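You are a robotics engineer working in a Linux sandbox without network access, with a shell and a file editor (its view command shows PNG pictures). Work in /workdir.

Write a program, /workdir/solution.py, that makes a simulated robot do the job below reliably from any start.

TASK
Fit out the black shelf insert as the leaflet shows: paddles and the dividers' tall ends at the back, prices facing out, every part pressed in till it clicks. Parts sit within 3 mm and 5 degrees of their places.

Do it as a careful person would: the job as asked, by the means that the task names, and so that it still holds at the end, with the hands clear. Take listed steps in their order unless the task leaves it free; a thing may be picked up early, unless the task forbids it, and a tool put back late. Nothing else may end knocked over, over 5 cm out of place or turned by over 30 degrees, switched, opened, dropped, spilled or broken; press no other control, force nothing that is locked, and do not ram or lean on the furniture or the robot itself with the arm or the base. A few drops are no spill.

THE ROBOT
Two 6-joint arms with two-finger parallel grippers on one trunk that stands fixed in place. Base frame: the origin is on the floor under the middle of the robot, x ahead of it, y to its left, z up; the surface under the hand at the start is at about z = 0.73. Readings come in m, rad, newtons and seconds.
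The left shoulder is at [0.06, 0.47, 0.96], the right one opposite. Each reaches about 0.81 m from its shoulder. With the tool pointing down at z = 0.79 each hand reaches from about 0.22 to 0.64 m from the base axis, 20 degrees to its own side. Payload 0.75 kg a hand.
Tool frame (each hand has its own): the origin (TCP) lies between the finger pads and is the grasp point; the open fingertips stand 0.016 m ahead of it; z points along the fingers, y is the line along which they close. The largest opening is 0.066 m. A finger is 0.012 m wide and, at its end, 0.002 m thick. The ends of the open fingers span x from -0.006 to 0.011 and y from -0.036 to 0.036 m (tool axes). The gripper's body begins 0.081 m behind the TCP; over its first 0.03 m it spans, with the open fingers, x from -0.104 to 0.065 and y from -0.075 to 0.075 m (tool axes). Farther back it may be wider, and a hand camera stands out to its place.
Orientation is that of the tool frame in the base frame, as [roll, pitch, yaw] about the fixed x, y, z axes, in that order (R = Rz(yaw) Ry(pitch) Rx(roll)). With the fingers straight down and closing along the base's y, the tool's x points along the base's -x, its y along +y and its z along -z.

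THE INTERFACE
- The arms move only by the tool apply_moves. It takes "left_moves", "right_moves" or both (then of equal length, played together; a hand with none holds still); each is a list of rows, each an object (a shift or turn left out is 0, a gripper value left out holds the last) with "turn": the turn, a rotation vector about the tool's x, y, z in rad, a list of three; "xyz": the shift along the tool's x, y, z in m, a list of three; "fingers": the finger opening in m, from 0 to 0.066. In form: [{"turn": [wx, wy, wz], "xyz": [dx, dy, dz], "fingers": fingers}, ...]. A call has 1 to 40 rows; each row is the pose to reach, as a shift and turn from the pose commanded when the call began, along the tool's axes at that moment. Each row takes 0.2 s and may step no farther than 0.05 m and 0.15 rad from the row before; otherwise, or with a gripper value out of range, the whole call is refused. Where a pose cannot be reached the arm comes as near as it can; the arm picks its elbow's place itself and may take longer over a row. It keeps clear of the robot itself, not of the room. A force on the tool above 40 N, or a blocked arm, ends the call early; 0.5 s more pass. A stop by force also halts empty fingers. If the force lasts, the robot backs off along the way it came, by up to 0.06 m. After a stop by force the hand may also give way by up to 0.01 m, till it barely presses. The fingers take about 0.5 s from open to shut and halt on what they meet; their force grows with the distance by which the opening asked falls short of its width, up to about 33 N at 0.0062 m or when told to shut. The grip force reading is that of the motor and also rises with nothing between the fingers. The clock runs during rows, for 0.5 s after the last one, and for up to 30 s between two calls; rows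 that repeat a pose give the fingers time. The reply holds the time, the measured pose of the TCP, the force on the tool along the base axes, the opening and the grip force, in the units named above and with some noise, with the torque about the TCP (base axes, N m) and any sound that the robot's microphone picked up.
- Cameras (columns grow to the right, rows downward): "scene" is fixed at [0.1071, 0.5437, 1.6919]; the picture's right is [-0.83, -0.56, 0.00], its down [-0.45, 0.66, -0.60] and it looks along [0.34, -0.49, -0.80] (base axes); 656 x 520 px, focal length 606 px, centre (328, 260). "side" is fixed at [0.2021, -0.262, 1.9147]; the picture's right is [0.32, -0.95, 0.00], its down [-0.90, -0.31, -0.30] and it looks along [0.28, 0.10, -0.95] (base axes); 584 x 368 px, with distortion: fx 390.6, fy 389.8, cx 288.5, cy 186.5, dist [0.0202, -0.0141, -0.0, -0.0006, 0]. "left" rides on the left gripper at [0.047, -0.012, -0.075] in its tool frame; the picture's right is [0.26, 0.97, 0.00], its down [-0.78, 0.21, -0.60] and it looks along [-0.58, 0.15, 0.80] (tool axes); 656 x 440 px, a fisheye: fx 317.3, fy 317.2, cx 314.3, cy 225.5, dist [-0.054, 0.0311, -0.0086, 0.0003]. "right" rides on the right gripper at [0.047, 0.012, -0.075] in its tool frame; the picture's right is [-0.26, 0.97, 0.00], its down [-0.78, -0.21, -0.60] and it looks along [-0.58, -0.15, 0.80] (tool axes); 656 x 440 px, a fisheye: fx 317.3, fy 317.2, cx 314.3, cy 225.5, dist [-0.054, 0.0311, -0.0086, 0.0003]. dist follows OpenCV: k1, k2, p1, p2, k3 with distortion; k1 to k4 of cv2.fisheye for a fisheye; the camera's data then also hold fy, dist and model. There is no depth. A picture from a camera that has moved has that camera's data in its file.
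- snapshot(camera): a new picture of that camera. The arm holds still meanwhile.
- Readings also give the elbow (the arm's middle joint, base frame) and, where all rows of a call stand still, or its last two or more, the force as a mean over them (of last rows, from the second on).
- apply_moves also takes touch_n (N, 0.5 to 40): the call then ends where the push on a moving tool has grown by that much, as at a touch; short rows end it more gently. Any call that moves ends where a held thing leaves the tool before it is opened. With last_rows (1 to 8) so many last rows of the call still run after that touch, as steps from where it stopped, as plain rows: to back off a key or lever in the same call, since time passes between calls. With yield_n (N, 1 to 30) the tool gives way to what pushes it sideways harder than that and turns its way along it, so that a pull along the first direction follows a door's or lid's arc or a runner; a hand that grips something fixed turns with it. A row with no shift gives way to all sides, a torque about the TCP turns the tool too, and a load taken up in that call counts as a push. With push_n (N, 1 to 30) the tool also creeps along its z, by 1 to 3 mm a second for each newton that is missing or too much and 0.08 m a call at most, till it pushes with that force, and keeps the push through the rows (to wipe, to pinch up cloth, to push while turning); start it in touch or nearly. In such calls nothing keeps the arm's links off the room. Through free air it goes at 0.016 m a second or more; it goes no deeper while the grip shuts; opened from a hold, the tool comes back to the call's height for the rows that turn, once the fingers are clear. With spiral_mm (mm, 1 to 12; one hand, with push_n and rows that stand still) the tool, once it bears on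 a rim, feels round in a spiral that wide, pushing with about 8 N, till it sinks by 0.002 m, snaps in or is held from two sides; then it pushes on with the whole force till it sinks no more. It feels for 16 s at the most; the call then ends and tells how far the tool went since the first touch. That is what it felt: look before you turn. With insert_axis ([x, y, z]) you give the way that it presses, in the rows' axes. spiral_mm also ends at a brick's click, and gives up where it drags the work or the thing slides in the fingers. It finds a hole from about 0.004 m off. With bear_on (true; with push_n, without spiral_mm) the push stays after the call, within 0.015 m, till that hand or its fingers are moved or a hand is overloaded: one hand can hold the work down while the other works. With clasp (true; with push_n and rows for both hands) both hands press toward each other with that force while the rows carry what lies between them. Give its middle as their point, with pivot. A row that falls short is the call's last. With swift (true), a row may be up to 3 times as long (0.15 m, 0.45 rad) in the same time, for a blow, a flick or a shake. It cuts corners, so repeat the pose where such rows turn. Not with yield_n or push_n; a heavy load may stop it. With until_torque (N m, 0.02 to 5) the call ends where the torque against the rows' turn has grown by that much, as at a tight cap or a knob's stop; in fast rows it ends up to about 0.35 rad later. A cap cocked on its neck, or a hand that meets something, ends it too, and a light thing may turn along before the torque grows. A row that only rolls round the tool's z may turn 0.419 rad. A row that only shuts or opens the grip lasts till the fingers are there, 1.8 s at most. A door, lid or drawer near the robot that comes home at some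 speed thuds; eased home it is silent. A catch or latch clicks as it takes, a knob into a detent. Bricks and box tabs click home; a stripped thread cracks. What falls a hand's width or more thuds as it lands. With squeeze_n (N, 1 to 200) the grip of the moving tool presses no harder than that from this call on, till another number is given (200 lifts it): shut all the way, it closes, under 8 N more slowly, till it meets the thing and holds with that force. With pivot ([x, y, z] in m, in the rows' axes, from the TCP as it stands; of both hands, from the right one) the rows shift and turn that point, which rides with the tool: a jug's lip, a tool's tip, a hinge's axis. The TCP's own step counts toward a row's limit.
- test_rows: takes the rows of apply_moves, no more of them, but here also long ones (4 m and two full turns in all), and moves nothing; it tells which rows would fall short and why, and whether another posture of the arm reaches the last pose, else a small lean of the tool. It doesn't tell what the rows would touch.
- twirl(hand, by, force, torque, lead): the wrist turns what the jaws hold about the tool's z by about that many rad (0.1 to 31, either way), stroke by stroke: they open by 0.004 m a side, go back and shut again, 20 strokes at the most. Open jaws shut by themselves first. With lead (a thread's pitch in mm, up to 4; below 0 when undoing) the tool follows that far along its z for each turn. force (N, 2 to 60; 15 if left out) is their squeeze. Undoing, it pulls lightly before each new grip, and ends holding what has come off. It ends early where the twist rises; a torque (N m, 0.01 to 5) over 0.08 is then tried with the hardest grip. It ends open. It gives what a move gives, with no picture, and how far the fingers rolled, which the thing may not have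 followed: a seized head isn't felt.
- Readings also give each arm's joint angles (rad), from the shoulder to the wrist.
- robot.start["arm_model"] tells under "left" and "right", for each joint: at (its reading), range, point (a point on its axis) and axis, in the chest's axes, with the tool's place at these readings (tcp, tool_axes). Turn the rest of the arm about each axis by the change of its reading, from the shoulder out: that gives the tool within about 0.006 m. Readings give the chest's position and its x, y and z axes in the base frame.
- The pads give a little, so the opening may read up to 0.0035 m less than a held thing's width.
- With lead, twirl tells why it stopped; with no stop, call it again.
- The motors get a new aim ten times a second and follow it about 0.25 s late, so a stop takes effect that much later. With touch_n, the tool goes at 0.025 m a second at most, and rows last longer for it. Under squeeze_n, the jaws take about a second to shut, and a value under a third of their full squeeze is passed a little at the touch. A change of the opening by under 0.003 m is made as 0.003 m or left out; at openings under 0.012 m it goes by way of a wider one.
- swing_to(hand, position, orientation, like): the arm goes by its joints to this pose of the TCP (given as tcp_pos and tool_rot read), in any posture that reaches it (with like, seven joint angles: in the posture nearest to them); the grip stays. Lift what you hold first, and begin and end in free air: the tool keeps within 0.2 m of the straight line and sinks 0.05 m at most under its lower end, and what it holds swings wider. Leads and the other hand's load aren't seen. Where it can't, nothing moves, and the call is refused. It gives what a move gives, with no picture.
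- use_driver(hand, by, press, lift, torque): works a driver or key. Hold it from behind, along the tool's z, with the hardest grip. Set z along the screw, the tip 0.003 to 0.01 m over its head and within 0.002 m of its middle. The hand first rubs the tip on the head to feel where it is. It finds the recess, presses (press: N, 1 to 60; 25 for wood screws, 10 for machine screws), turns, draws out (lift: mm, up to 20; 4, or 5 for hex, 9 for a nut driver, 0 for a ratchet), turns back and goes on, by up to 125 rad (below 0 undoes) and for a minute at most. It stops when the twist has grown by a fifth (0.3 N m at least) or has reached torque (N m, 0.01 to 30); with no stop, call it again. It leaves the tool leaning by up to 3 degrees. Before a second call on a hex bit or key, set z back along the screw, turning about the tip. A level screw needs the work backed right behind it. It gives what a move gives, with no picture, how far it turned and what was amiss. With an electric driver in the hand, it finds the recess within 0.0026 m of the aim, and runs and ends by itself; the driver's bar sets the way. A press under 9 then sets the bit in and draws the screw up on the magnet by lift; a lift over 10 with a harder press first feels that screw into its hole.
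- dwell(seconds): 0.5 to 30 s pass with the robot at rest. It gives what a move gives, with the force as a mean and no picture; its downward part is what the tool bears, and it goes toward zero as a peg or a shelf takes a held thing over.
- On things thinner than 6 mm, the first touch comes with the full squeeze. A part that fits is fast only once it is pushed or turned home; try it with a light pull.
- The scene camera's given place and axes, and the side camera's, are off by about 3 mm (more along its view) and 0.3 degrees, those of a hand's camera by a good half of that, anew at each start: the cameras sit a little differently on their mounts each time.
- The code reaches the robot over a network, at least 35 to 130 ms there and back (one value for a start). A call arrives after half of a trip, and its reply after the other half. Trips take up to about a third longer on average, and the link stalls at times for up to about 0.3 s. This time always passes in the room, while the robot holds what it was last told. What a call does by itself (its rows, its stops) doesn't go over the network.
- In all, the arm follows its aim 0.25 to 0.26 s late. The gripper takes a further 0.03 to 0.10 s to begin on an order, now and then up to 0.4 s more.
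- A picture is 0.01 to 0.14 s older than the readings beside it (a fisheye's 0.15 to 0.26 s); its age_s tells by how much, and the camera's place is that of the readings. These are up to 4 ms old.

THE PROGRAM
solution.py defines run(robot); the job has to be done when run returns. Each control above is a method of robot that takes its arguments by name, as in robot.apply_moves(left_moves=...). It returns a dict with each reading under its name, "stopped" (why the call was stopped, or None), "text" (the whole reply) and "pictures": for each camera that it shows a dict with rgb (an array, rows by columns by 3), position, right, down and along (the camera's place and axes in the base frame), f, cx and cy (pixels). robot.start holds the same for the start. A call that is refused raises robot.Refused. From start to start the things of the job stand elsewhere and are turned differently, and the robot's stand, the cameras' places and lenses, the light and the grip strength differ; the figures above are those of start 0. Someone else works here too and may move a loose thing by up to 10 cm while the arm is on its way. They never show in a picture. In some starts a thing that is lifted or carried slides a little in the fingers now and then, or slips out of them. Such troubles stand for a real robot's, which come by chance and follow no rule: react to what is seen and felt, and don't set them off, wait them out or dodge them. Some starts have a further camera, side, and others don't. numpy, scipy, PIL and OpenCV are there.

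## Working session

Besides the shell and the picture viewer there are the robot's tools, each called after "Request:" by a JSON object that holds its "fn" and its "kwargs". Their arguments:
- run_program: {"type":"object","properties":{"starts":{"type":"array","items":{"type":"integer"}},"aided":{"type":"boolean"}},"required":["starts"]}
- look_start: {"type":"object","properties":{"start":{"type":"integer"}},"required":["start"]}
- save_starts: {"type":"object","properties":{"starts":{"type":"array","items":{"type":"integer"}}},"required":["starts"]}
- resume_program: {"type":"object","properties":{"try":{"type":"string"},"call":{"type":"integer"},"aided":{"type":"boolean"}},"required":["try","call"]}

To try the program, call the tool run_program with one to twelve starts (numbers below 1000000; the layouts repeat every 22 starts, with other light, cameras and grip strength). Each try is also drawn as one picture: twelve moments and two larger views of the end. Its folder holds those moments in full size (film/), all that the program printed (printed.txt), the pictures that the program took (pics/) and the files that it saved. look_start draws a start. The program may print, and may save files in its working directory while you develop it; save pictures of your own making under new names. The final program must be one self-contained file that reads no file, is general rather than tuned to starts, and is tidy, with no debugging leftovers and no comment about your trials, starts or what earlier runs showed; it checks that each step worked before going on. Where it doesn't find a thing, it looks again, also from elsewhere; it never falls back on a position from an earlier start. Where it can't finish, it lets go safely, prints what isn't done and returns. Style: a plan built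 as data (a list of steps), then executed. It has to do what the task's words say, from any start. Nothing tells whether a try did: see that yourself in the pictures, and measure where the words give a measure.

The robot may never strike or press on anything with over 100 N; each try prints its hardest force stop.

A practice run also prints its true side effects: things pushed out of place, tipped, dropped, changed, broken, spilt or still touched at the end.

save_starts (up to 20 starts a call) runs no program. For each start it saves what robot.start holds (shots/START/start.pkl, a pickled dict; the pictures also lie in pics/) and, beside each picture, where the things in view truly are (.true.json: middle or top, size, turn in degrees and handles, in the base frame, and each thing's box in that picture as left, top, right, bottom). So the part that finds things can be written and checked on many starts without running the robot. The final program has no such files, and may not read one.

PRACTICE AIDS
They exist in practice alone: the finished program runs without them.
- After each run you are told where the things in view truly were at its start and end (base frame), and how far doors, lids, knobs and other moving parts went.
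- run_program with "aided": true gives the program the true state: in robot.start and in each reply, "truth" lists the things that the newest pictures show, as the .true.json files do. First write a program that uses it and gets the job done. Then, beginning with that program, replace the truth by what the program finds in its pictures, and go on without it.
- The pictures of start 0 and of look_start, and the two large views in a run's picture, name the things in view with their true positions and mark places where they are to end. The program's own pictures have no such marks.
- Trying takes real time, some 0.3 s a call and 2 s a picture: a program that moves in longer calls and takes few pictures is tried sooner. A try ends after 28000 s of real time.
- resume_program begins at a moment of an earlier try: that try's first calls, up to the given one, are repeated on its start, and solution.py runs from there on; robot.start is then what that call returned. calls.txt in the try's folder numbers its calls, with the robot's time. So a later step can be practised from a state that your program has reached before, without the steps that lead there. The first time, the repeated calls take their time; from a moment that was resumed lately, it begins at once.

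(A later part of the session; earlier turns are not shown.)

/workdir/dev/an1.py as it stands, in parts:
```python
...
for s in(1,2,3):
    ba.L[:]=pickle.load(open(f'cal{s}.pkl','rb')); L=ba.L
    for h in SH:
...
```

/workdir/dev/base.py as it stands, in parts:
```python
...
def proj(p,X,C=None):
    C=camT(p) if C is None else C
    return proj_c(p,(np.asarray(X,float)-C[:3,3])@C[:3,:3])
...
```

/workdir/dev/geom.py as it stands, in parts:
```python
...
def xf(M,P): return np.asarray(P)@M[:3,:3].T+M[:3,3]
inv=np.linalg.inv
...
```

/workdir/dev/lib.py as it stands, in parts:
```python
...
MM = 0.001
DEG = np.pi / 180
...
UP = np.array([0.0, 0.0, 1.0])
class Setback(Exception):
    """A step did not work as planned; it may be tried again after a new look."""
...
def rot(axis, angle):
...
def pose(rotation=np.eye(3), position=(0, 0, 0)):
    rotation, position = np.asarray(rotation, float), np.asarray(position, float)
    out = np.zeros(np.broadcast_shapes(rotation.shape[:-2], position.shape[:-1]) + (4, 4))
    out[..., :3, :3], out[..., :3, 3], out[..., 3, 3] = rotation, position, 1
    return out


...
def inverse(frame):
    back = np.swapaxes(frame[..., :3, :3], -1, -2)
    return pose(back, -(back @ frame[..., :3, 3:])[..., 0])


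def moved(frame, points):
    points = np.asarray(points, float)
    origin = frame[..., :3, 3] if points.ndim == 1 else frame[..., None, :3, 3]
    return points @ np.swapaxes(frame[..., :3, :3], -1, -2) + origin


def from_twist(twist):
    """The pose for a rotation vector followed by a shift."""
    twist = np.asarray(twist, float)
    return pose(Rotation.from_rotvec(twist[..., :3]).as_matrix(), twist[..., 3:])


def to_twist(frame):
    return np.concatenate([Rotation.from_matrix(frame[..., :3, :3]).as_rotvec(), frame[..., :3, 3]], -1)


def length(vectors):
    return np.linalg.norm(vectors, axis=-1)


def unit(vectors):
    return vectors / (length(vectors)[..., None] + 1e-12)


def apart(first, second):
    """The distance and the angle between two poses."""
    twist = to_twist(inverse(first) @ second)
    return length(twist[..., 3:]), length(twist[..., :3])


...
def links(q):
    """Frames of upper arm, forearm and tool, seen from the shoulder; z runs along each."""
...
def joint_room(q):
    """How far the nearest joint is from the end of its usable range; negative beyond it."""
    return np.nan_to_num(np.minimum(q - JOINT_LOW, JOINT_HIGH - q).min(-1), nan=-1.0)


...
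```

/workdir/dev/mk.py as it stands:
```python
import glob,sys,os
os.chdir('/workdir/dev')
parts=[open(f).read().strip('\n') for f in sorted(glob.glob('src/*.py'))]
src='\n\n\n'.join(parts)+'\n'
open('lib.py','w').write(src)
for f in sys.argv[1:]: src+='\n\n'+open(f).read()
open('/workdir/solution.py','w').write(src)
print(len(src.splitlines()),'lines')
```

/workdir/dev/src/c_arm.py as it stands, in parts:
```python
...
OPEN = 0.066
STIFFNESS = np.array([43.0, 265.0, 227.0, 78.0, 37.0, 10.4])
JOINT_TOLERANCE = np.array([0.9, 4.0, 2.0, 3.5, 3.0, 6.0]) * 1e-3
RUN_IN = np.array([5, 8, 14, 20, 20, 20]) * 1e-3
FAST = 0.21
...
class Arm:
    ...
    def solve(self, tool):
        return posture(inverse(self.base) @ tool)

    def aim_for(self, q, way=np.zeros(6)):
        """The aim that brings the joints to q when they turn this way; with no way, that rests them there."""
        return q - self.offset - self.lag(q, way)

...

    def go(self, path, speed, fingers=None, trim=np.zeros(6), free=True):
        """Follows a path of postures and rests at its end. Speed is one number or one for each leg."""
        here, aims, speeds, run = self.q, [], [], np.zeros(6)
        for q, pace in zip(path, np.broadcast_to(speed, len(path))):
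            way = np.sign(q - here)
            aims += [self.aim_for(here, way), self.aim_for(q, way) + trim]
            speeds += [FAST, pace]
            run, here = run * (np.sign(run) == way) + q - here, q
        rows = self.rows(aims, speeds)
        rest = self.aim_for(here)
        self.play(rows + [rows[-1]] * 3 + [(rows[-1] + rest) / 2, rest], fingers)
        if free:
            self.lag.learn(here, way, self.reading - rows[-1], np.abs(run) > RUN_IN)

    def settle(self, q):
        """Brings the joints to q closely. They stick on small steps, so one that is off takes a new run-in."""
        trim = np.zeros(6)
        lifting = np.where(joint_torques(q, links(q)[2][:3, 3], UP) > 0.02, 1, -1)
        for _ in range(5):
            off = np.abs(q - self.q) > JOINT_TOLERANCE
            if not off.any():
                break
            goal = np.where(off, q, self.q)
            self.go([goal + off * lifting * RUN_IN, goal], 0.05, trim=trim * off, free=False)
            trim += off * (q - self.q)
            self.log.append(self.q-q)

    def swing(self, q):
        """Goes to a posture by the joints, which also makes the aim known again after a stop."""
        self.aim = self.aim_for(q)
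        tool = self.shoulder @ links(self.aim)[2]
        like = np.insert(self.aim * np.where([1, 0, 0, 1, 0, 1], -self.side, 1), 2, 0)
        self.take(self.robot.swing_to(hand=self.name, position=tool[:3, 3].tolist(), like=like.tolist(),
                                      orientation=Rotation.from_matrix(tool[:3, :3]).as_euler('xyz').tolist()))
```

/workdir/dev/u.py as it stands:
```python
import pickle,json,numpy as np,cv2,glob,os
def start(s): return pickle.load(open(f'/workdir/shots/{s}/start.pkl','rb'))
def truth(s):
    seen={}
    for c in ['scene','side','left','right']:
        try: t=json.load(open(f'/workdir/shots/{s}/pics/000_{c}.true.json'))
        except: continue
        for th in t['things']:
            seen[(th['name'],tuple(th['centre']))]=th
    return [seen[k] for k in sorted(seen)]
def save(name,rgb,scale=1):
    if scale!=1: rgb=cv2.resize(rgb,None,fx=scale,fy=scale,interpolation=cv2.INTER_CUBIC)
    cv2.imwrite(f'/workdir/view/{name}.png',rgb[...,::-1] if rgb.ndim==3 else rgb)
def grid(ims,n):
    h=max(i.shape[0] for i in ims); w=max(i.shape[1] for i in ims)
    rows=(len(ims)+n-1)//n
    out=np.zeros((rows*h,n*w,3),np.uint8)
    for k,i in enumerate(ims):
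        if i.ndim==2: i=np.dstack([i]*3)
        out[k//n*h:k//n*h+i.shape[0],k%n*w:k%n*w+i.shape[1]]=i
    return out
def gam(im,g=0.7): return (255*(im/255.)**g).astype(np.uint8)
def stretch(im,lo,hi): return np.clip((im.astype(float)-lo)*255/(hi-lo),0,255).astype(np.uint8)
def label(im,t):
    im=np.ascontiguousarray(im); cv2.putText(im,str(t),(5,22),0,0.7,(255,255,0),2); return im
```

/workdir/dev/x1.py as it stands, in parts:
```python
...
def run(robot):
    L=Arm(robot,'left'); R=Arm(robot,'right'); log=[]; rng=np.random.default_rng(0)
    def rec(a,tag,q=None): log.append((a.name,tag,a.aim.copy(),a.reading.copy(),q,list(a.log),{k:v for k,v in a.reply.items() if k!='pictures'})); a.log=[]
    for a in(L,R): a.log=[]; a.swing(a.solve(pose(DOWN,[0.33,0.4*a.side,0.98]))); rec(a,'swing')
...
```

View /workdir/view/a.png

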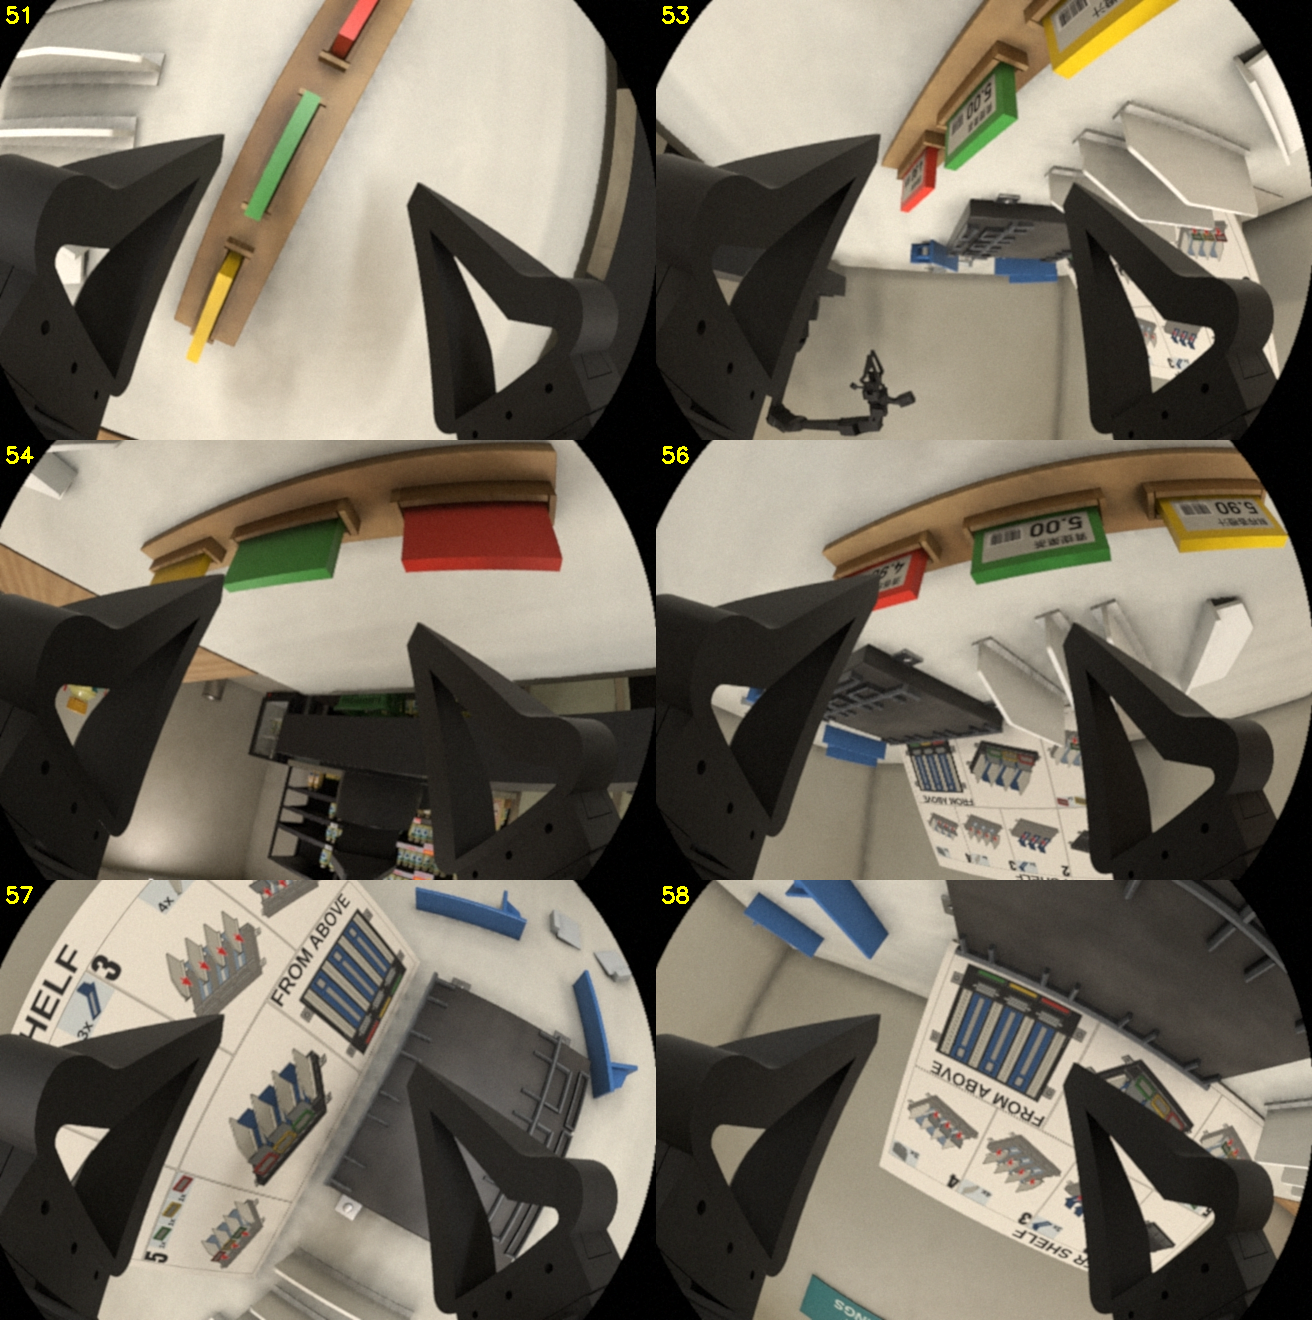

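```bash
cd /workdir/dev; python3 -c "
from u import *
for s in range(22):
    for t in truth(s):
        if 'leaflet' in t['name']: print(s,{k:v for k,v in t.items() if k not in('box','name')})
" | head -8
cat > y3.py <<'EOF'
from an2 import *
A=out; W0=T(None,[0.59,-0.02,0.75])
import json
s=3; L=pickle.load(open(f'cal{s}.pkl','rb'))
t=[t for t in truth(s) if 'leaflet' in t['name']]; print(t)
views=[(L[i+2][2]['pictures'][r['h']],W0@inv(r['M'])) for i,r in enumerate(A[s]) if r['tag']=='cal' and r['q']>0.5]
def rect(p,C,F,res=0.001):
    U,V=np.meshgrid(np.arange(.24,-.24,-res),np.arange(.36,-.01,-res)); X=xf(F,np.stack([0*U,U,V],-1)); uv=proj(p,X,C).astype(np.float32)
    return cv2.remap(p['rgb'],uv[...,0],uv[...,1],cv2.INTER_LINEAR)
def F(x): return T(Rz(x[2])@Ry(x[3]),[x[0],x[1],.73])
def stack(x,res): return np.array([rect(p,C,F(x),res).mean(2) for p,C in views])
def cost(x):
    S=stack([x[0],0.06,x[1],x[2]],0.003); S=np.array([cv2.GaussianBlur(a,(0,0),1) for a in S]); ok=S>60; m=(S*ok).sum(0)/(ok.sum(0)+1e-6); return -(np.abs(cv2.Laplacian(m,-1))*(ok.sum(0)>4))[10:110,20:140].mean()
from scipy.optimize import minimize
best=min((minimize(cost,[x0,0,t0],method='Nelder-Mead',options=dict(initial_simplex=np.array([x0,0,t0])+np.r_[np.zeros((1,3)),np.diag([.01,.03,.05])],maxfev=80)) for x0,t0 in((.69,.6),(.71,.7))),key=lambda r:r.fun); x=best.x; print(x,best.fun)
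S=np.array([rect(p,C,F([x[0],0.06,x[1],x[2]]),0.0005) for p,C in views]).astype(np.float32); S[S.max(3)<25]=np.nan
im=np.nan_to_num(np.nanpercentile(S[:,::1,::1],70,axis=0)).astype(np.uint8) if 0 else np.sort(np.nan_to_num(S),0)[-8].astype(np.uint8)
for k,u in enumerate(np.arange(.24,-.24,-.02)): im[::6,k*40]=(255,0,0); cv2.putText(im,str(round(u*1000)),(k*40,10),0,.35,(255,0,0))
for k,v in enumerate(np.arange(.36,-.01,-.02)): im[k*40,::6]=(255,0,0); cv2.putText(im,str(round(v*1000)),(0,k*40),0,.35,(255,0,0))
save('a',im)
EOF
python3 y3.py
```

```text
[]
[0.7055 0.0387 0.5547] -11.751012753920227
```

View /workdir/view/a.png

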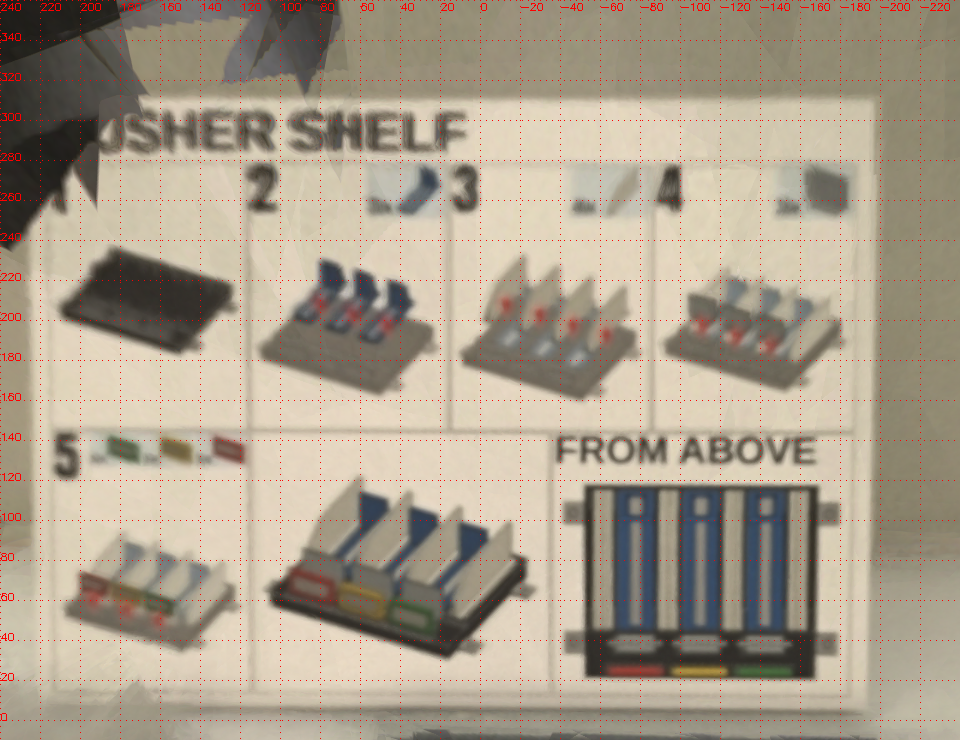

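```bash
cd /workdir/dev
cat > src/b_shapes.py <<'EOF'
# ---------------------------------------------------------------- shapes

def box(xs, ys, zs):
    return np.array(list(itertools.product(xs, ys, zs)), float)


def prism(axis, ends, outline):
    return np.array([np.insert(np.array(corner, float), axis, end) for end in ends for corner in outline])


class Shape:
    """A union of convex solids, each given by its corners in mm; shades tell paints apart."""

    def __init__(self, solids, shades=None, step=3):
        self.solids = [np.asarray(solid, float) * MM for solid in solids]
        self.shades = np.zeros(len(solids)) if shades is None else np.array(shades)
        faces = [np.unique(ConvexHull(solid).equations.round(7) + 0.0, axis=0) for solid in self.solids]
        most = max(map(len, faces))
        self.planes = np.array([face[np.minimum(np.arange(most), len(face) - 1)] for face in faces])
        self.corners = np.vstack(self.solids)
        self.low, self.high = self.corners.min(0), self.corners.max(0)
        self.middle = (self.low + self.high) / 2
        points, tangents = [], []
        for solid, face in zip(self.solids, faces):
            touching = np.abs(solid @ face[:, :3].T + face[:, 3]) < 1e-6
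            for i, j in itertools.combinations(range(len(solid)), 2):
                if (touching[i] & touching[j]).sum() >= 2:
                    count = max(1, round(length(solid[j] - solid[i]) / (step * MM)))
                    points += list(solid[i] + np.outer((np.arange(count) + 0.5) / count, solid[j] - solid[i]))
                    tangents += [unit(solid[j] - solid[i])] * count
        outside = self.distance(np.array(points)) > -1e-5
        self.points, self.tangents = np.array(points)[outside], np.array(tangents)[outside]

    def distance(self, points, limit=1.0):
        """A lower bound of the points' distance from the shape; it is close where below the limit."""
        out = np.maximum(self.low - points, points - self.high).max(-1)
        near = out < limit
        heights = points[near] @ self.planes[..., :3].reshape(-1, 3).T + self.planes[..., 3].ravel()
        out[near] = np.maximum(out[near], heights.reshape(-1, *self.planes.shape[:2]).max(2).min(1))
        return out

    def cast(self, eye, rays):
        """Where rays first meet the shape: the range, the face's normal and its shade."""
        height = self.planes[..., :3] @ eye + self.planes[..., 3]
        slope = (rays @ self.planes[..., :3].reshape(-1, 3).T).reshape(len(rays), *height.shape)
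        crossing = -height / np.where(slope == 0, 1e-12, slope)
        entries = np.where(slope < 0, crossing, -np.inf)
        enter, leave = entries.max(2), np.where(slope >= 0, crossing, np.inf).min(2)
        enter = np.where((enter < leave) & (enter > 0), enter, 9.0)
        each, solid = np.arange(len(rays)), enter.argmin(1)
        return enter[each, solid], self.planes[solid, entries[each, solid].argmax(1), :3], self.shades[solid]

    def skin(self, step):
        """Points all over the surface, about this many mm apart."""
        points = [self.corners]
        for solid in self.solids:
            for a, b, c in solid[ConvexHull(solid).simplices]:
                count = int(max(length(b - a), length(c - a), length(c - b)) / (0.5 * step * MM)) + 1
                i, j = np.triu_indices(count + 1)
                points.append(a + np.outer(i, b - a) / count + np.outer(j - i, c - a) / count)
        points = np.vstack(points)
        points = points[self.distance(points) > -1e-5]
        return points[np.unique(np.floor(points / (step * MM)), axis=0, return_index=True)[1]]

    def resting(self, down):
        """The pose, with its middle over the origin, in which it lies on the side that is nearest to down."""
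        faces = ConvexHull(self.corners).equations
        face = faces[(faces[:, :3] @ down).argmax()]
        turn = Rotation.align_vectors([-UP], [face[:3]])[0].as_matrix()
        return pose(turn, np.r_[-(turn @ self.middle)[:2], -face[3]])


class Thing:
    """Something in the room. Its x points to its back, y to its left and z up from its underside."""

    def __init__(self, kind, frame, shape=None):
        self.kind, self.frame, self.shape = kind, frame, shape or SHAPES[kind]
        self.colour = None

    @property
    def middle(self):
        return moved(self.frame, self.shape.middle)

    def distance(self, points, limit=1.0):
        return self.shape.distance(moved(inverse(self.frame), points), limit)

    def cast(self, eye, rays):
        return self.shape.cast(moved(inverse(self.frame), eye), rays @ self.frame[:3, :3])


LANES = (70, 0, -70)
DIVIDER_LINES = (105, 35, -35, -105)
STOP_ROW, TAG_ROW = -90.5, -121
INSERT_HEIGHT = 20
RACK_SLOTS, RACK_FLOOR = (88, 0, -88), 8
LEAFLET_LEAN = 30 * DEG
LEAFLET_LANES, LEAFLET_TAG_ROW = (-95, -127, -159), 25


def insert_shape():
    def ridge(middle, width, eaves, top, flat):
        return [(middle + side * half / 2, z) for side in (-1, 1) for half, z in ((width, 0), (width, eaves), (flat, top))]

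    def wall(inner, side, width, flat):
        return [(inner, 0), (inner, 4), (inner + side * (width - flat), 7), (inner + side * width, 7), (inner + side * width, 0)]

    ribs = []
    for side in (-1, 1):
        ribs.append(prism(Y, (-125, 125), ridge(side * 78.5, 6, 5, 8, 2.3)))
        ribs.append(prism(X, (53, 77.5), ridge(side * 117.5, 4, 4.4, 7, 1.7)))
        ribs.append(ribs[-1] * [-1, 1, 1])
        for lane in LANES:
            ribs.append(prism(X, (53, 77.5), ridge(lane + side * 22.5, 4, 4.4, 7, 1.7)))
            ribs.append(ribs[-1] * [-1, 1, 1])
            ribs.append(prism(X, (-99.5, -78.5), wall(lane + side * 20.5, side, 4, 2.3)))
            ribs.append(prism(X, (-128, -114), wall(lane + side * 29.5, side, 3, 1.5)))
            ribs.append(prism(Y, (lane - 29.5, lane + 29.5), wall(TAG_ROW + side * 4, side, 3, 1.5)))
    ribs += [prism(Y, (lane - 24.5, lane + 24.5), wall(-99.5, -1, 4, 2.3)) for lane in LANES]
    return Shape([box((-128.4, 80.5), (-125, 125), (-INSERT_HEIGHT, 0))] + ribs, [0.4] + [1.2] * len(ribs), step=5)


def leaflet_shape():
    def paint(layer, outline):
        return prism(X, (-0.05 * layer, 1), outline)

    def patch(layer, ys, zs):
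        return paint(layer, list(itertools.product(ys, zs)))

    solids = [box((0, 3), (-210, 210), (0, 305)), patch(1, (-185, -70), (21, 117)),
              paint(1, [(193, 206), (168, 237), (107, 217), (105, 205), (132, 183)])]
    solids += [patch(2, (lane - 20.5, lane - 11.5), (46, 115)) for lane in LEAFLET_LANES + (-63,)]
    return Shape([solid @ rot(Y, LEAFLET_LEAN).T for solid in solids], [0, 1, 1] + [0] * 4, step=8)


GUSSET = [(46, 1), (69, 1), (69, 27), (48, 46), (46, 46)]
SHAPES = {
    'insert': insert_shape(),
    'brackets': Shape([box((x - 12, x + 12), (-149, 149), (-INSERT_HEIGHT, -13)) for x in (-92, 46)]),
    'leaflet': leaflet_shape(),
    'rack': Shape([box((-22, 22), (-125, 125), (0, RACK_FLOOR))]
                  + [box((-8, 8), (slot - 33.5, slot + 33.5), (1, 18)) for slot in RACK_SLOTS], step=5),
    'track': Shape([box((-75, 75), (-20, 20), (0, 6)), box((42, 47), (-19, 19), (1, 58)),
                    prism(Y, (8.5, 10.5), GUSSET), prism(Y, (-10.5, -8.5), GUSSET)]),
    'divider': Shape([box((-75, 75), (-10, 10), (0, 4)),
                      prism(Y, (-2, 2), [(-75, 1), (75, 1), (75, 60), (-30, 60), (-75, 30)])]),
    'stop': Shape([box((-8.5, 8.5), (-20, 20), (0, 8)), box((-1.5, 1.5), (-29, 29), (8, 52))], step=2),
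    'tag': Shape([box((-3.5, 3.5), (-29, 29), (0, 38))], step=2),
}

# The hand, in the tool's frame. A finger's sections are z, x from and to, and y from and to, counted from its pad.
FINGER_SECTIONS = [(16, -3.5, 10, 0, 2.5), (-20, -17, 17, 2, 19.5), (-42, -26, 25, 4, 26), (-55, -27, 28, 4, 27),
                   (-74, -22, 22, 4, 27)]
FINGER = np.vstack([box(section[1:3], section[3:], section[:1]) for section in FINGER_SECTIONS])
FINGERTIP = np.array([3.2, 0, 16]) * MM
PALM = [np.vstack([box((-22, 18), (-76, 76), (-110, -72)), box((-35, 28), (-30, 30), (-110, -72))]),
        box((-115, -58), (-24, 24), (-142, -88)), box((-60, -25), (-15, 15), (-140, -105)),
        box((25, 65), (-24, 24), (-96, -71)), box((-30, 30), (-30, 30), (-205, -110))]
LINKS = [Shape([box((-45, 30), (-35, 35), (0, 330))]), Shape([box((-32, 32), (-36, 36), (-20, 255))])]
FINGER_SKIN = Shape([FINGER]).skin(4)
FINGER_SKIN = np.vstack([FINGER_SKIN[FINGER_SKIN[:, Z] > -0.02], [p for p in Shape([FINGER]).skin(8) if p[Z] < -0.018]])
PALM_SKIN = Shape(PALM).skin(14)
LINK_SKINS = [link.skin(35) for link in LINKS]
HAND_MARGINS = np.r_[np.tile(np.interp(FINGER_SKIN[:, Z], [-0.05, 0.005], [4, 0.7]), 2), np.full(len(PALM_SKIN), 7)] * MM


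def hand_skin(gap):
    finger = FINGER_SKIN + [0, gap / 2, 0]
    return np.vstack([finger, finger * [1, -1, 1], PALM_SKIN])


@functools.lru_cache(None)
def hand_shape(gap_mm):
    finger = FINGER + [0, gap_mm / 2, 0]
    return Shape([finger, finger * [1, -1, 1]] + PALM, step=50)
EOF
python3 - <<'EOF'
s=open('src/c_arm.py').read()
i=s.index('    def settle('); j=s.index('    def swing(')
s=s[:i]+'''    def line(self, tool, start=None):
        """The postures along a straight move of the tool."""
        start = self.tool() if start is None else start
        twist = to_twist(inverse(start) @ tool)
        shares = np.linspace(0, 1, int(length(twist[3:]) / 0.012 + length(twist[:3]) / 0.1) + 2)[1:]
        return self.solve(start @ from_twist(np.outer(shares, twist)))

    def slide(self, tool, speed=0.05, fingers=None, free=True):
        path = self.line(tool)
        if joint_room(path).min() < -0.12:
            raise Setback(f'the {self.name} arm cannot reach that')
        self.go(path, speed, fingers, free)

'''+s[j:]
s=s.replace("def go(self, path, speed, fingers=None, trim=np.zeros(6), free=True):","def go(self, path, speed, fingers=None, free=True):").replace("self.aim_for(q, way) + trim]","self.aim_for(q, way)]")
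s=s.replace("JOINT_TOLERANCE = np.array([0.9, 4.0, 2.0, 3.5, 3.0, 6.0]) * 1e-3\n","")
s=s.replace("STIFFNESS = np.array([43.0, 265.0, 227.0, 78.0, 37.0, 10.4])","STIFFNESS = np.array([60.0, 265.0, 400.0, 78.0, 110.0, 15.0])")
s=s.replace('''    def aim_for(self''','''    def skin(self, q, gap=None):
        """Points on the hand, then on the two links, in these postures."""
        upper, fore, tool = (self.base @ frame for frame in links(q))
        return np.concatenate([moved(tool, hand_skin(self.gap if gap is None else gap)),
                               moved(upper, LINK_SKINS[0]), moved(fore, LINK_SKINS[1])], -2)

    def bodies(self, q=None, gap=None):
        frames = [self.base @ frame for frame in links(self.q if q is None else q)]
        shapes = LINKS + [hand_shape(round((self.gap if gap is None else gap) / MM))]
        return [Thing('arm', frame, shape) for frame, shape in zip(frames, shapes)]

    def aim_for(self''',1)
open('src/c_arm.py','w').write(s)
EOF
python3 mk.py; time python3 -c "
from lib import *
print(len(FINGER_SKIN),len(PALM_SKIN),[len(s) for s in LINK_SKINS],{k:(len(s.points),s.planes.shape) for k,s in SHAPES.items()},hand_shape(66).planes.shape)
print(SHAPES['divider'].resting([0,1,0]),SHAPES['stop'].resting([1,0,0]),SHAPES['track'].resting([0,1,0]),SHAPES['track'].resting([0,0,-1]),SHAPES['track'].resting([-.4,0,1]))
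"
```

```text
464 lines
325 414 [92, 72] {'insert': (2478, (40, 8, 4)), 'brackets': (872, (2, 6, 4)), 'leaflet': (523, (7, 7, 4)), 'rack': (364, (4, 6, 4)), 'track': (430, (4, 7, 4)), 'divider': (403, (2, 7, 4)), 'stop': (340, (2, 6, 4)), 'tag': (208, (1, 6, 4))} (7, 21, 4)
[[ 1.00000000e+00 -0.00000000e+00  0.00000000e+00 -0.00000000e+00]
 [ 0.00000000e+00  2.22044605e-16  1.00000000e+00 -3.00000000e-02]
 [-0.00000000e+00 -1.00000000e+00  2.22044605e-16  1.00000000e-02]
 [ 0.00000000e+00  0.00000000e+00  0.00000000e+00  1.00000000e+00]] [[ 2.22044605e-16  0.00000000e+00  1.00000000e+00 -2.60000000e-02]
 [ 0.00000000e+00  1.00000000e+00  0.00000000e+00 -0.00000000e+00]
 [-1.00000000e+00  0.00000000e+00  2.22044605e-16  8.50000000e-03]
 [ 0.00000000e+00  0.00000000e+00  0.00000000e+00  1.00000000e+00]] [[ 1.00000000e+00 -0.00000000e+00  0.00000000e+00 -0.00000000e+00]
 [ 0.00000000e+00  2.22044605e-16  1.00000000e+00 -2.90000000e-02]
 [-0.00000000e+00 -1.00000000e+00  2.22044605e-16  2.00000000e-02]
 [ 0.00000000e+00  0.00000000e+00  0.00000000e+00  1.00000000e+00]] [[ 1.  0.  0. -0.]
 [ 0.  1.  0. -0.]
 [ 0.  0.  1.  0.]
 [ 0.  0.  0.  1.]] [[-0.91381155 -0.         -0.40613847  0.01177802]
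 [ 0.          1.         -0.         -0.        ]
 [ 0.40613847  0.         -0.91381155  0.03594325]
 [ 0.          0.          0.          1.        ]]
real	0m0.619s
user	0m0.851s
sys	0m0.074s
```

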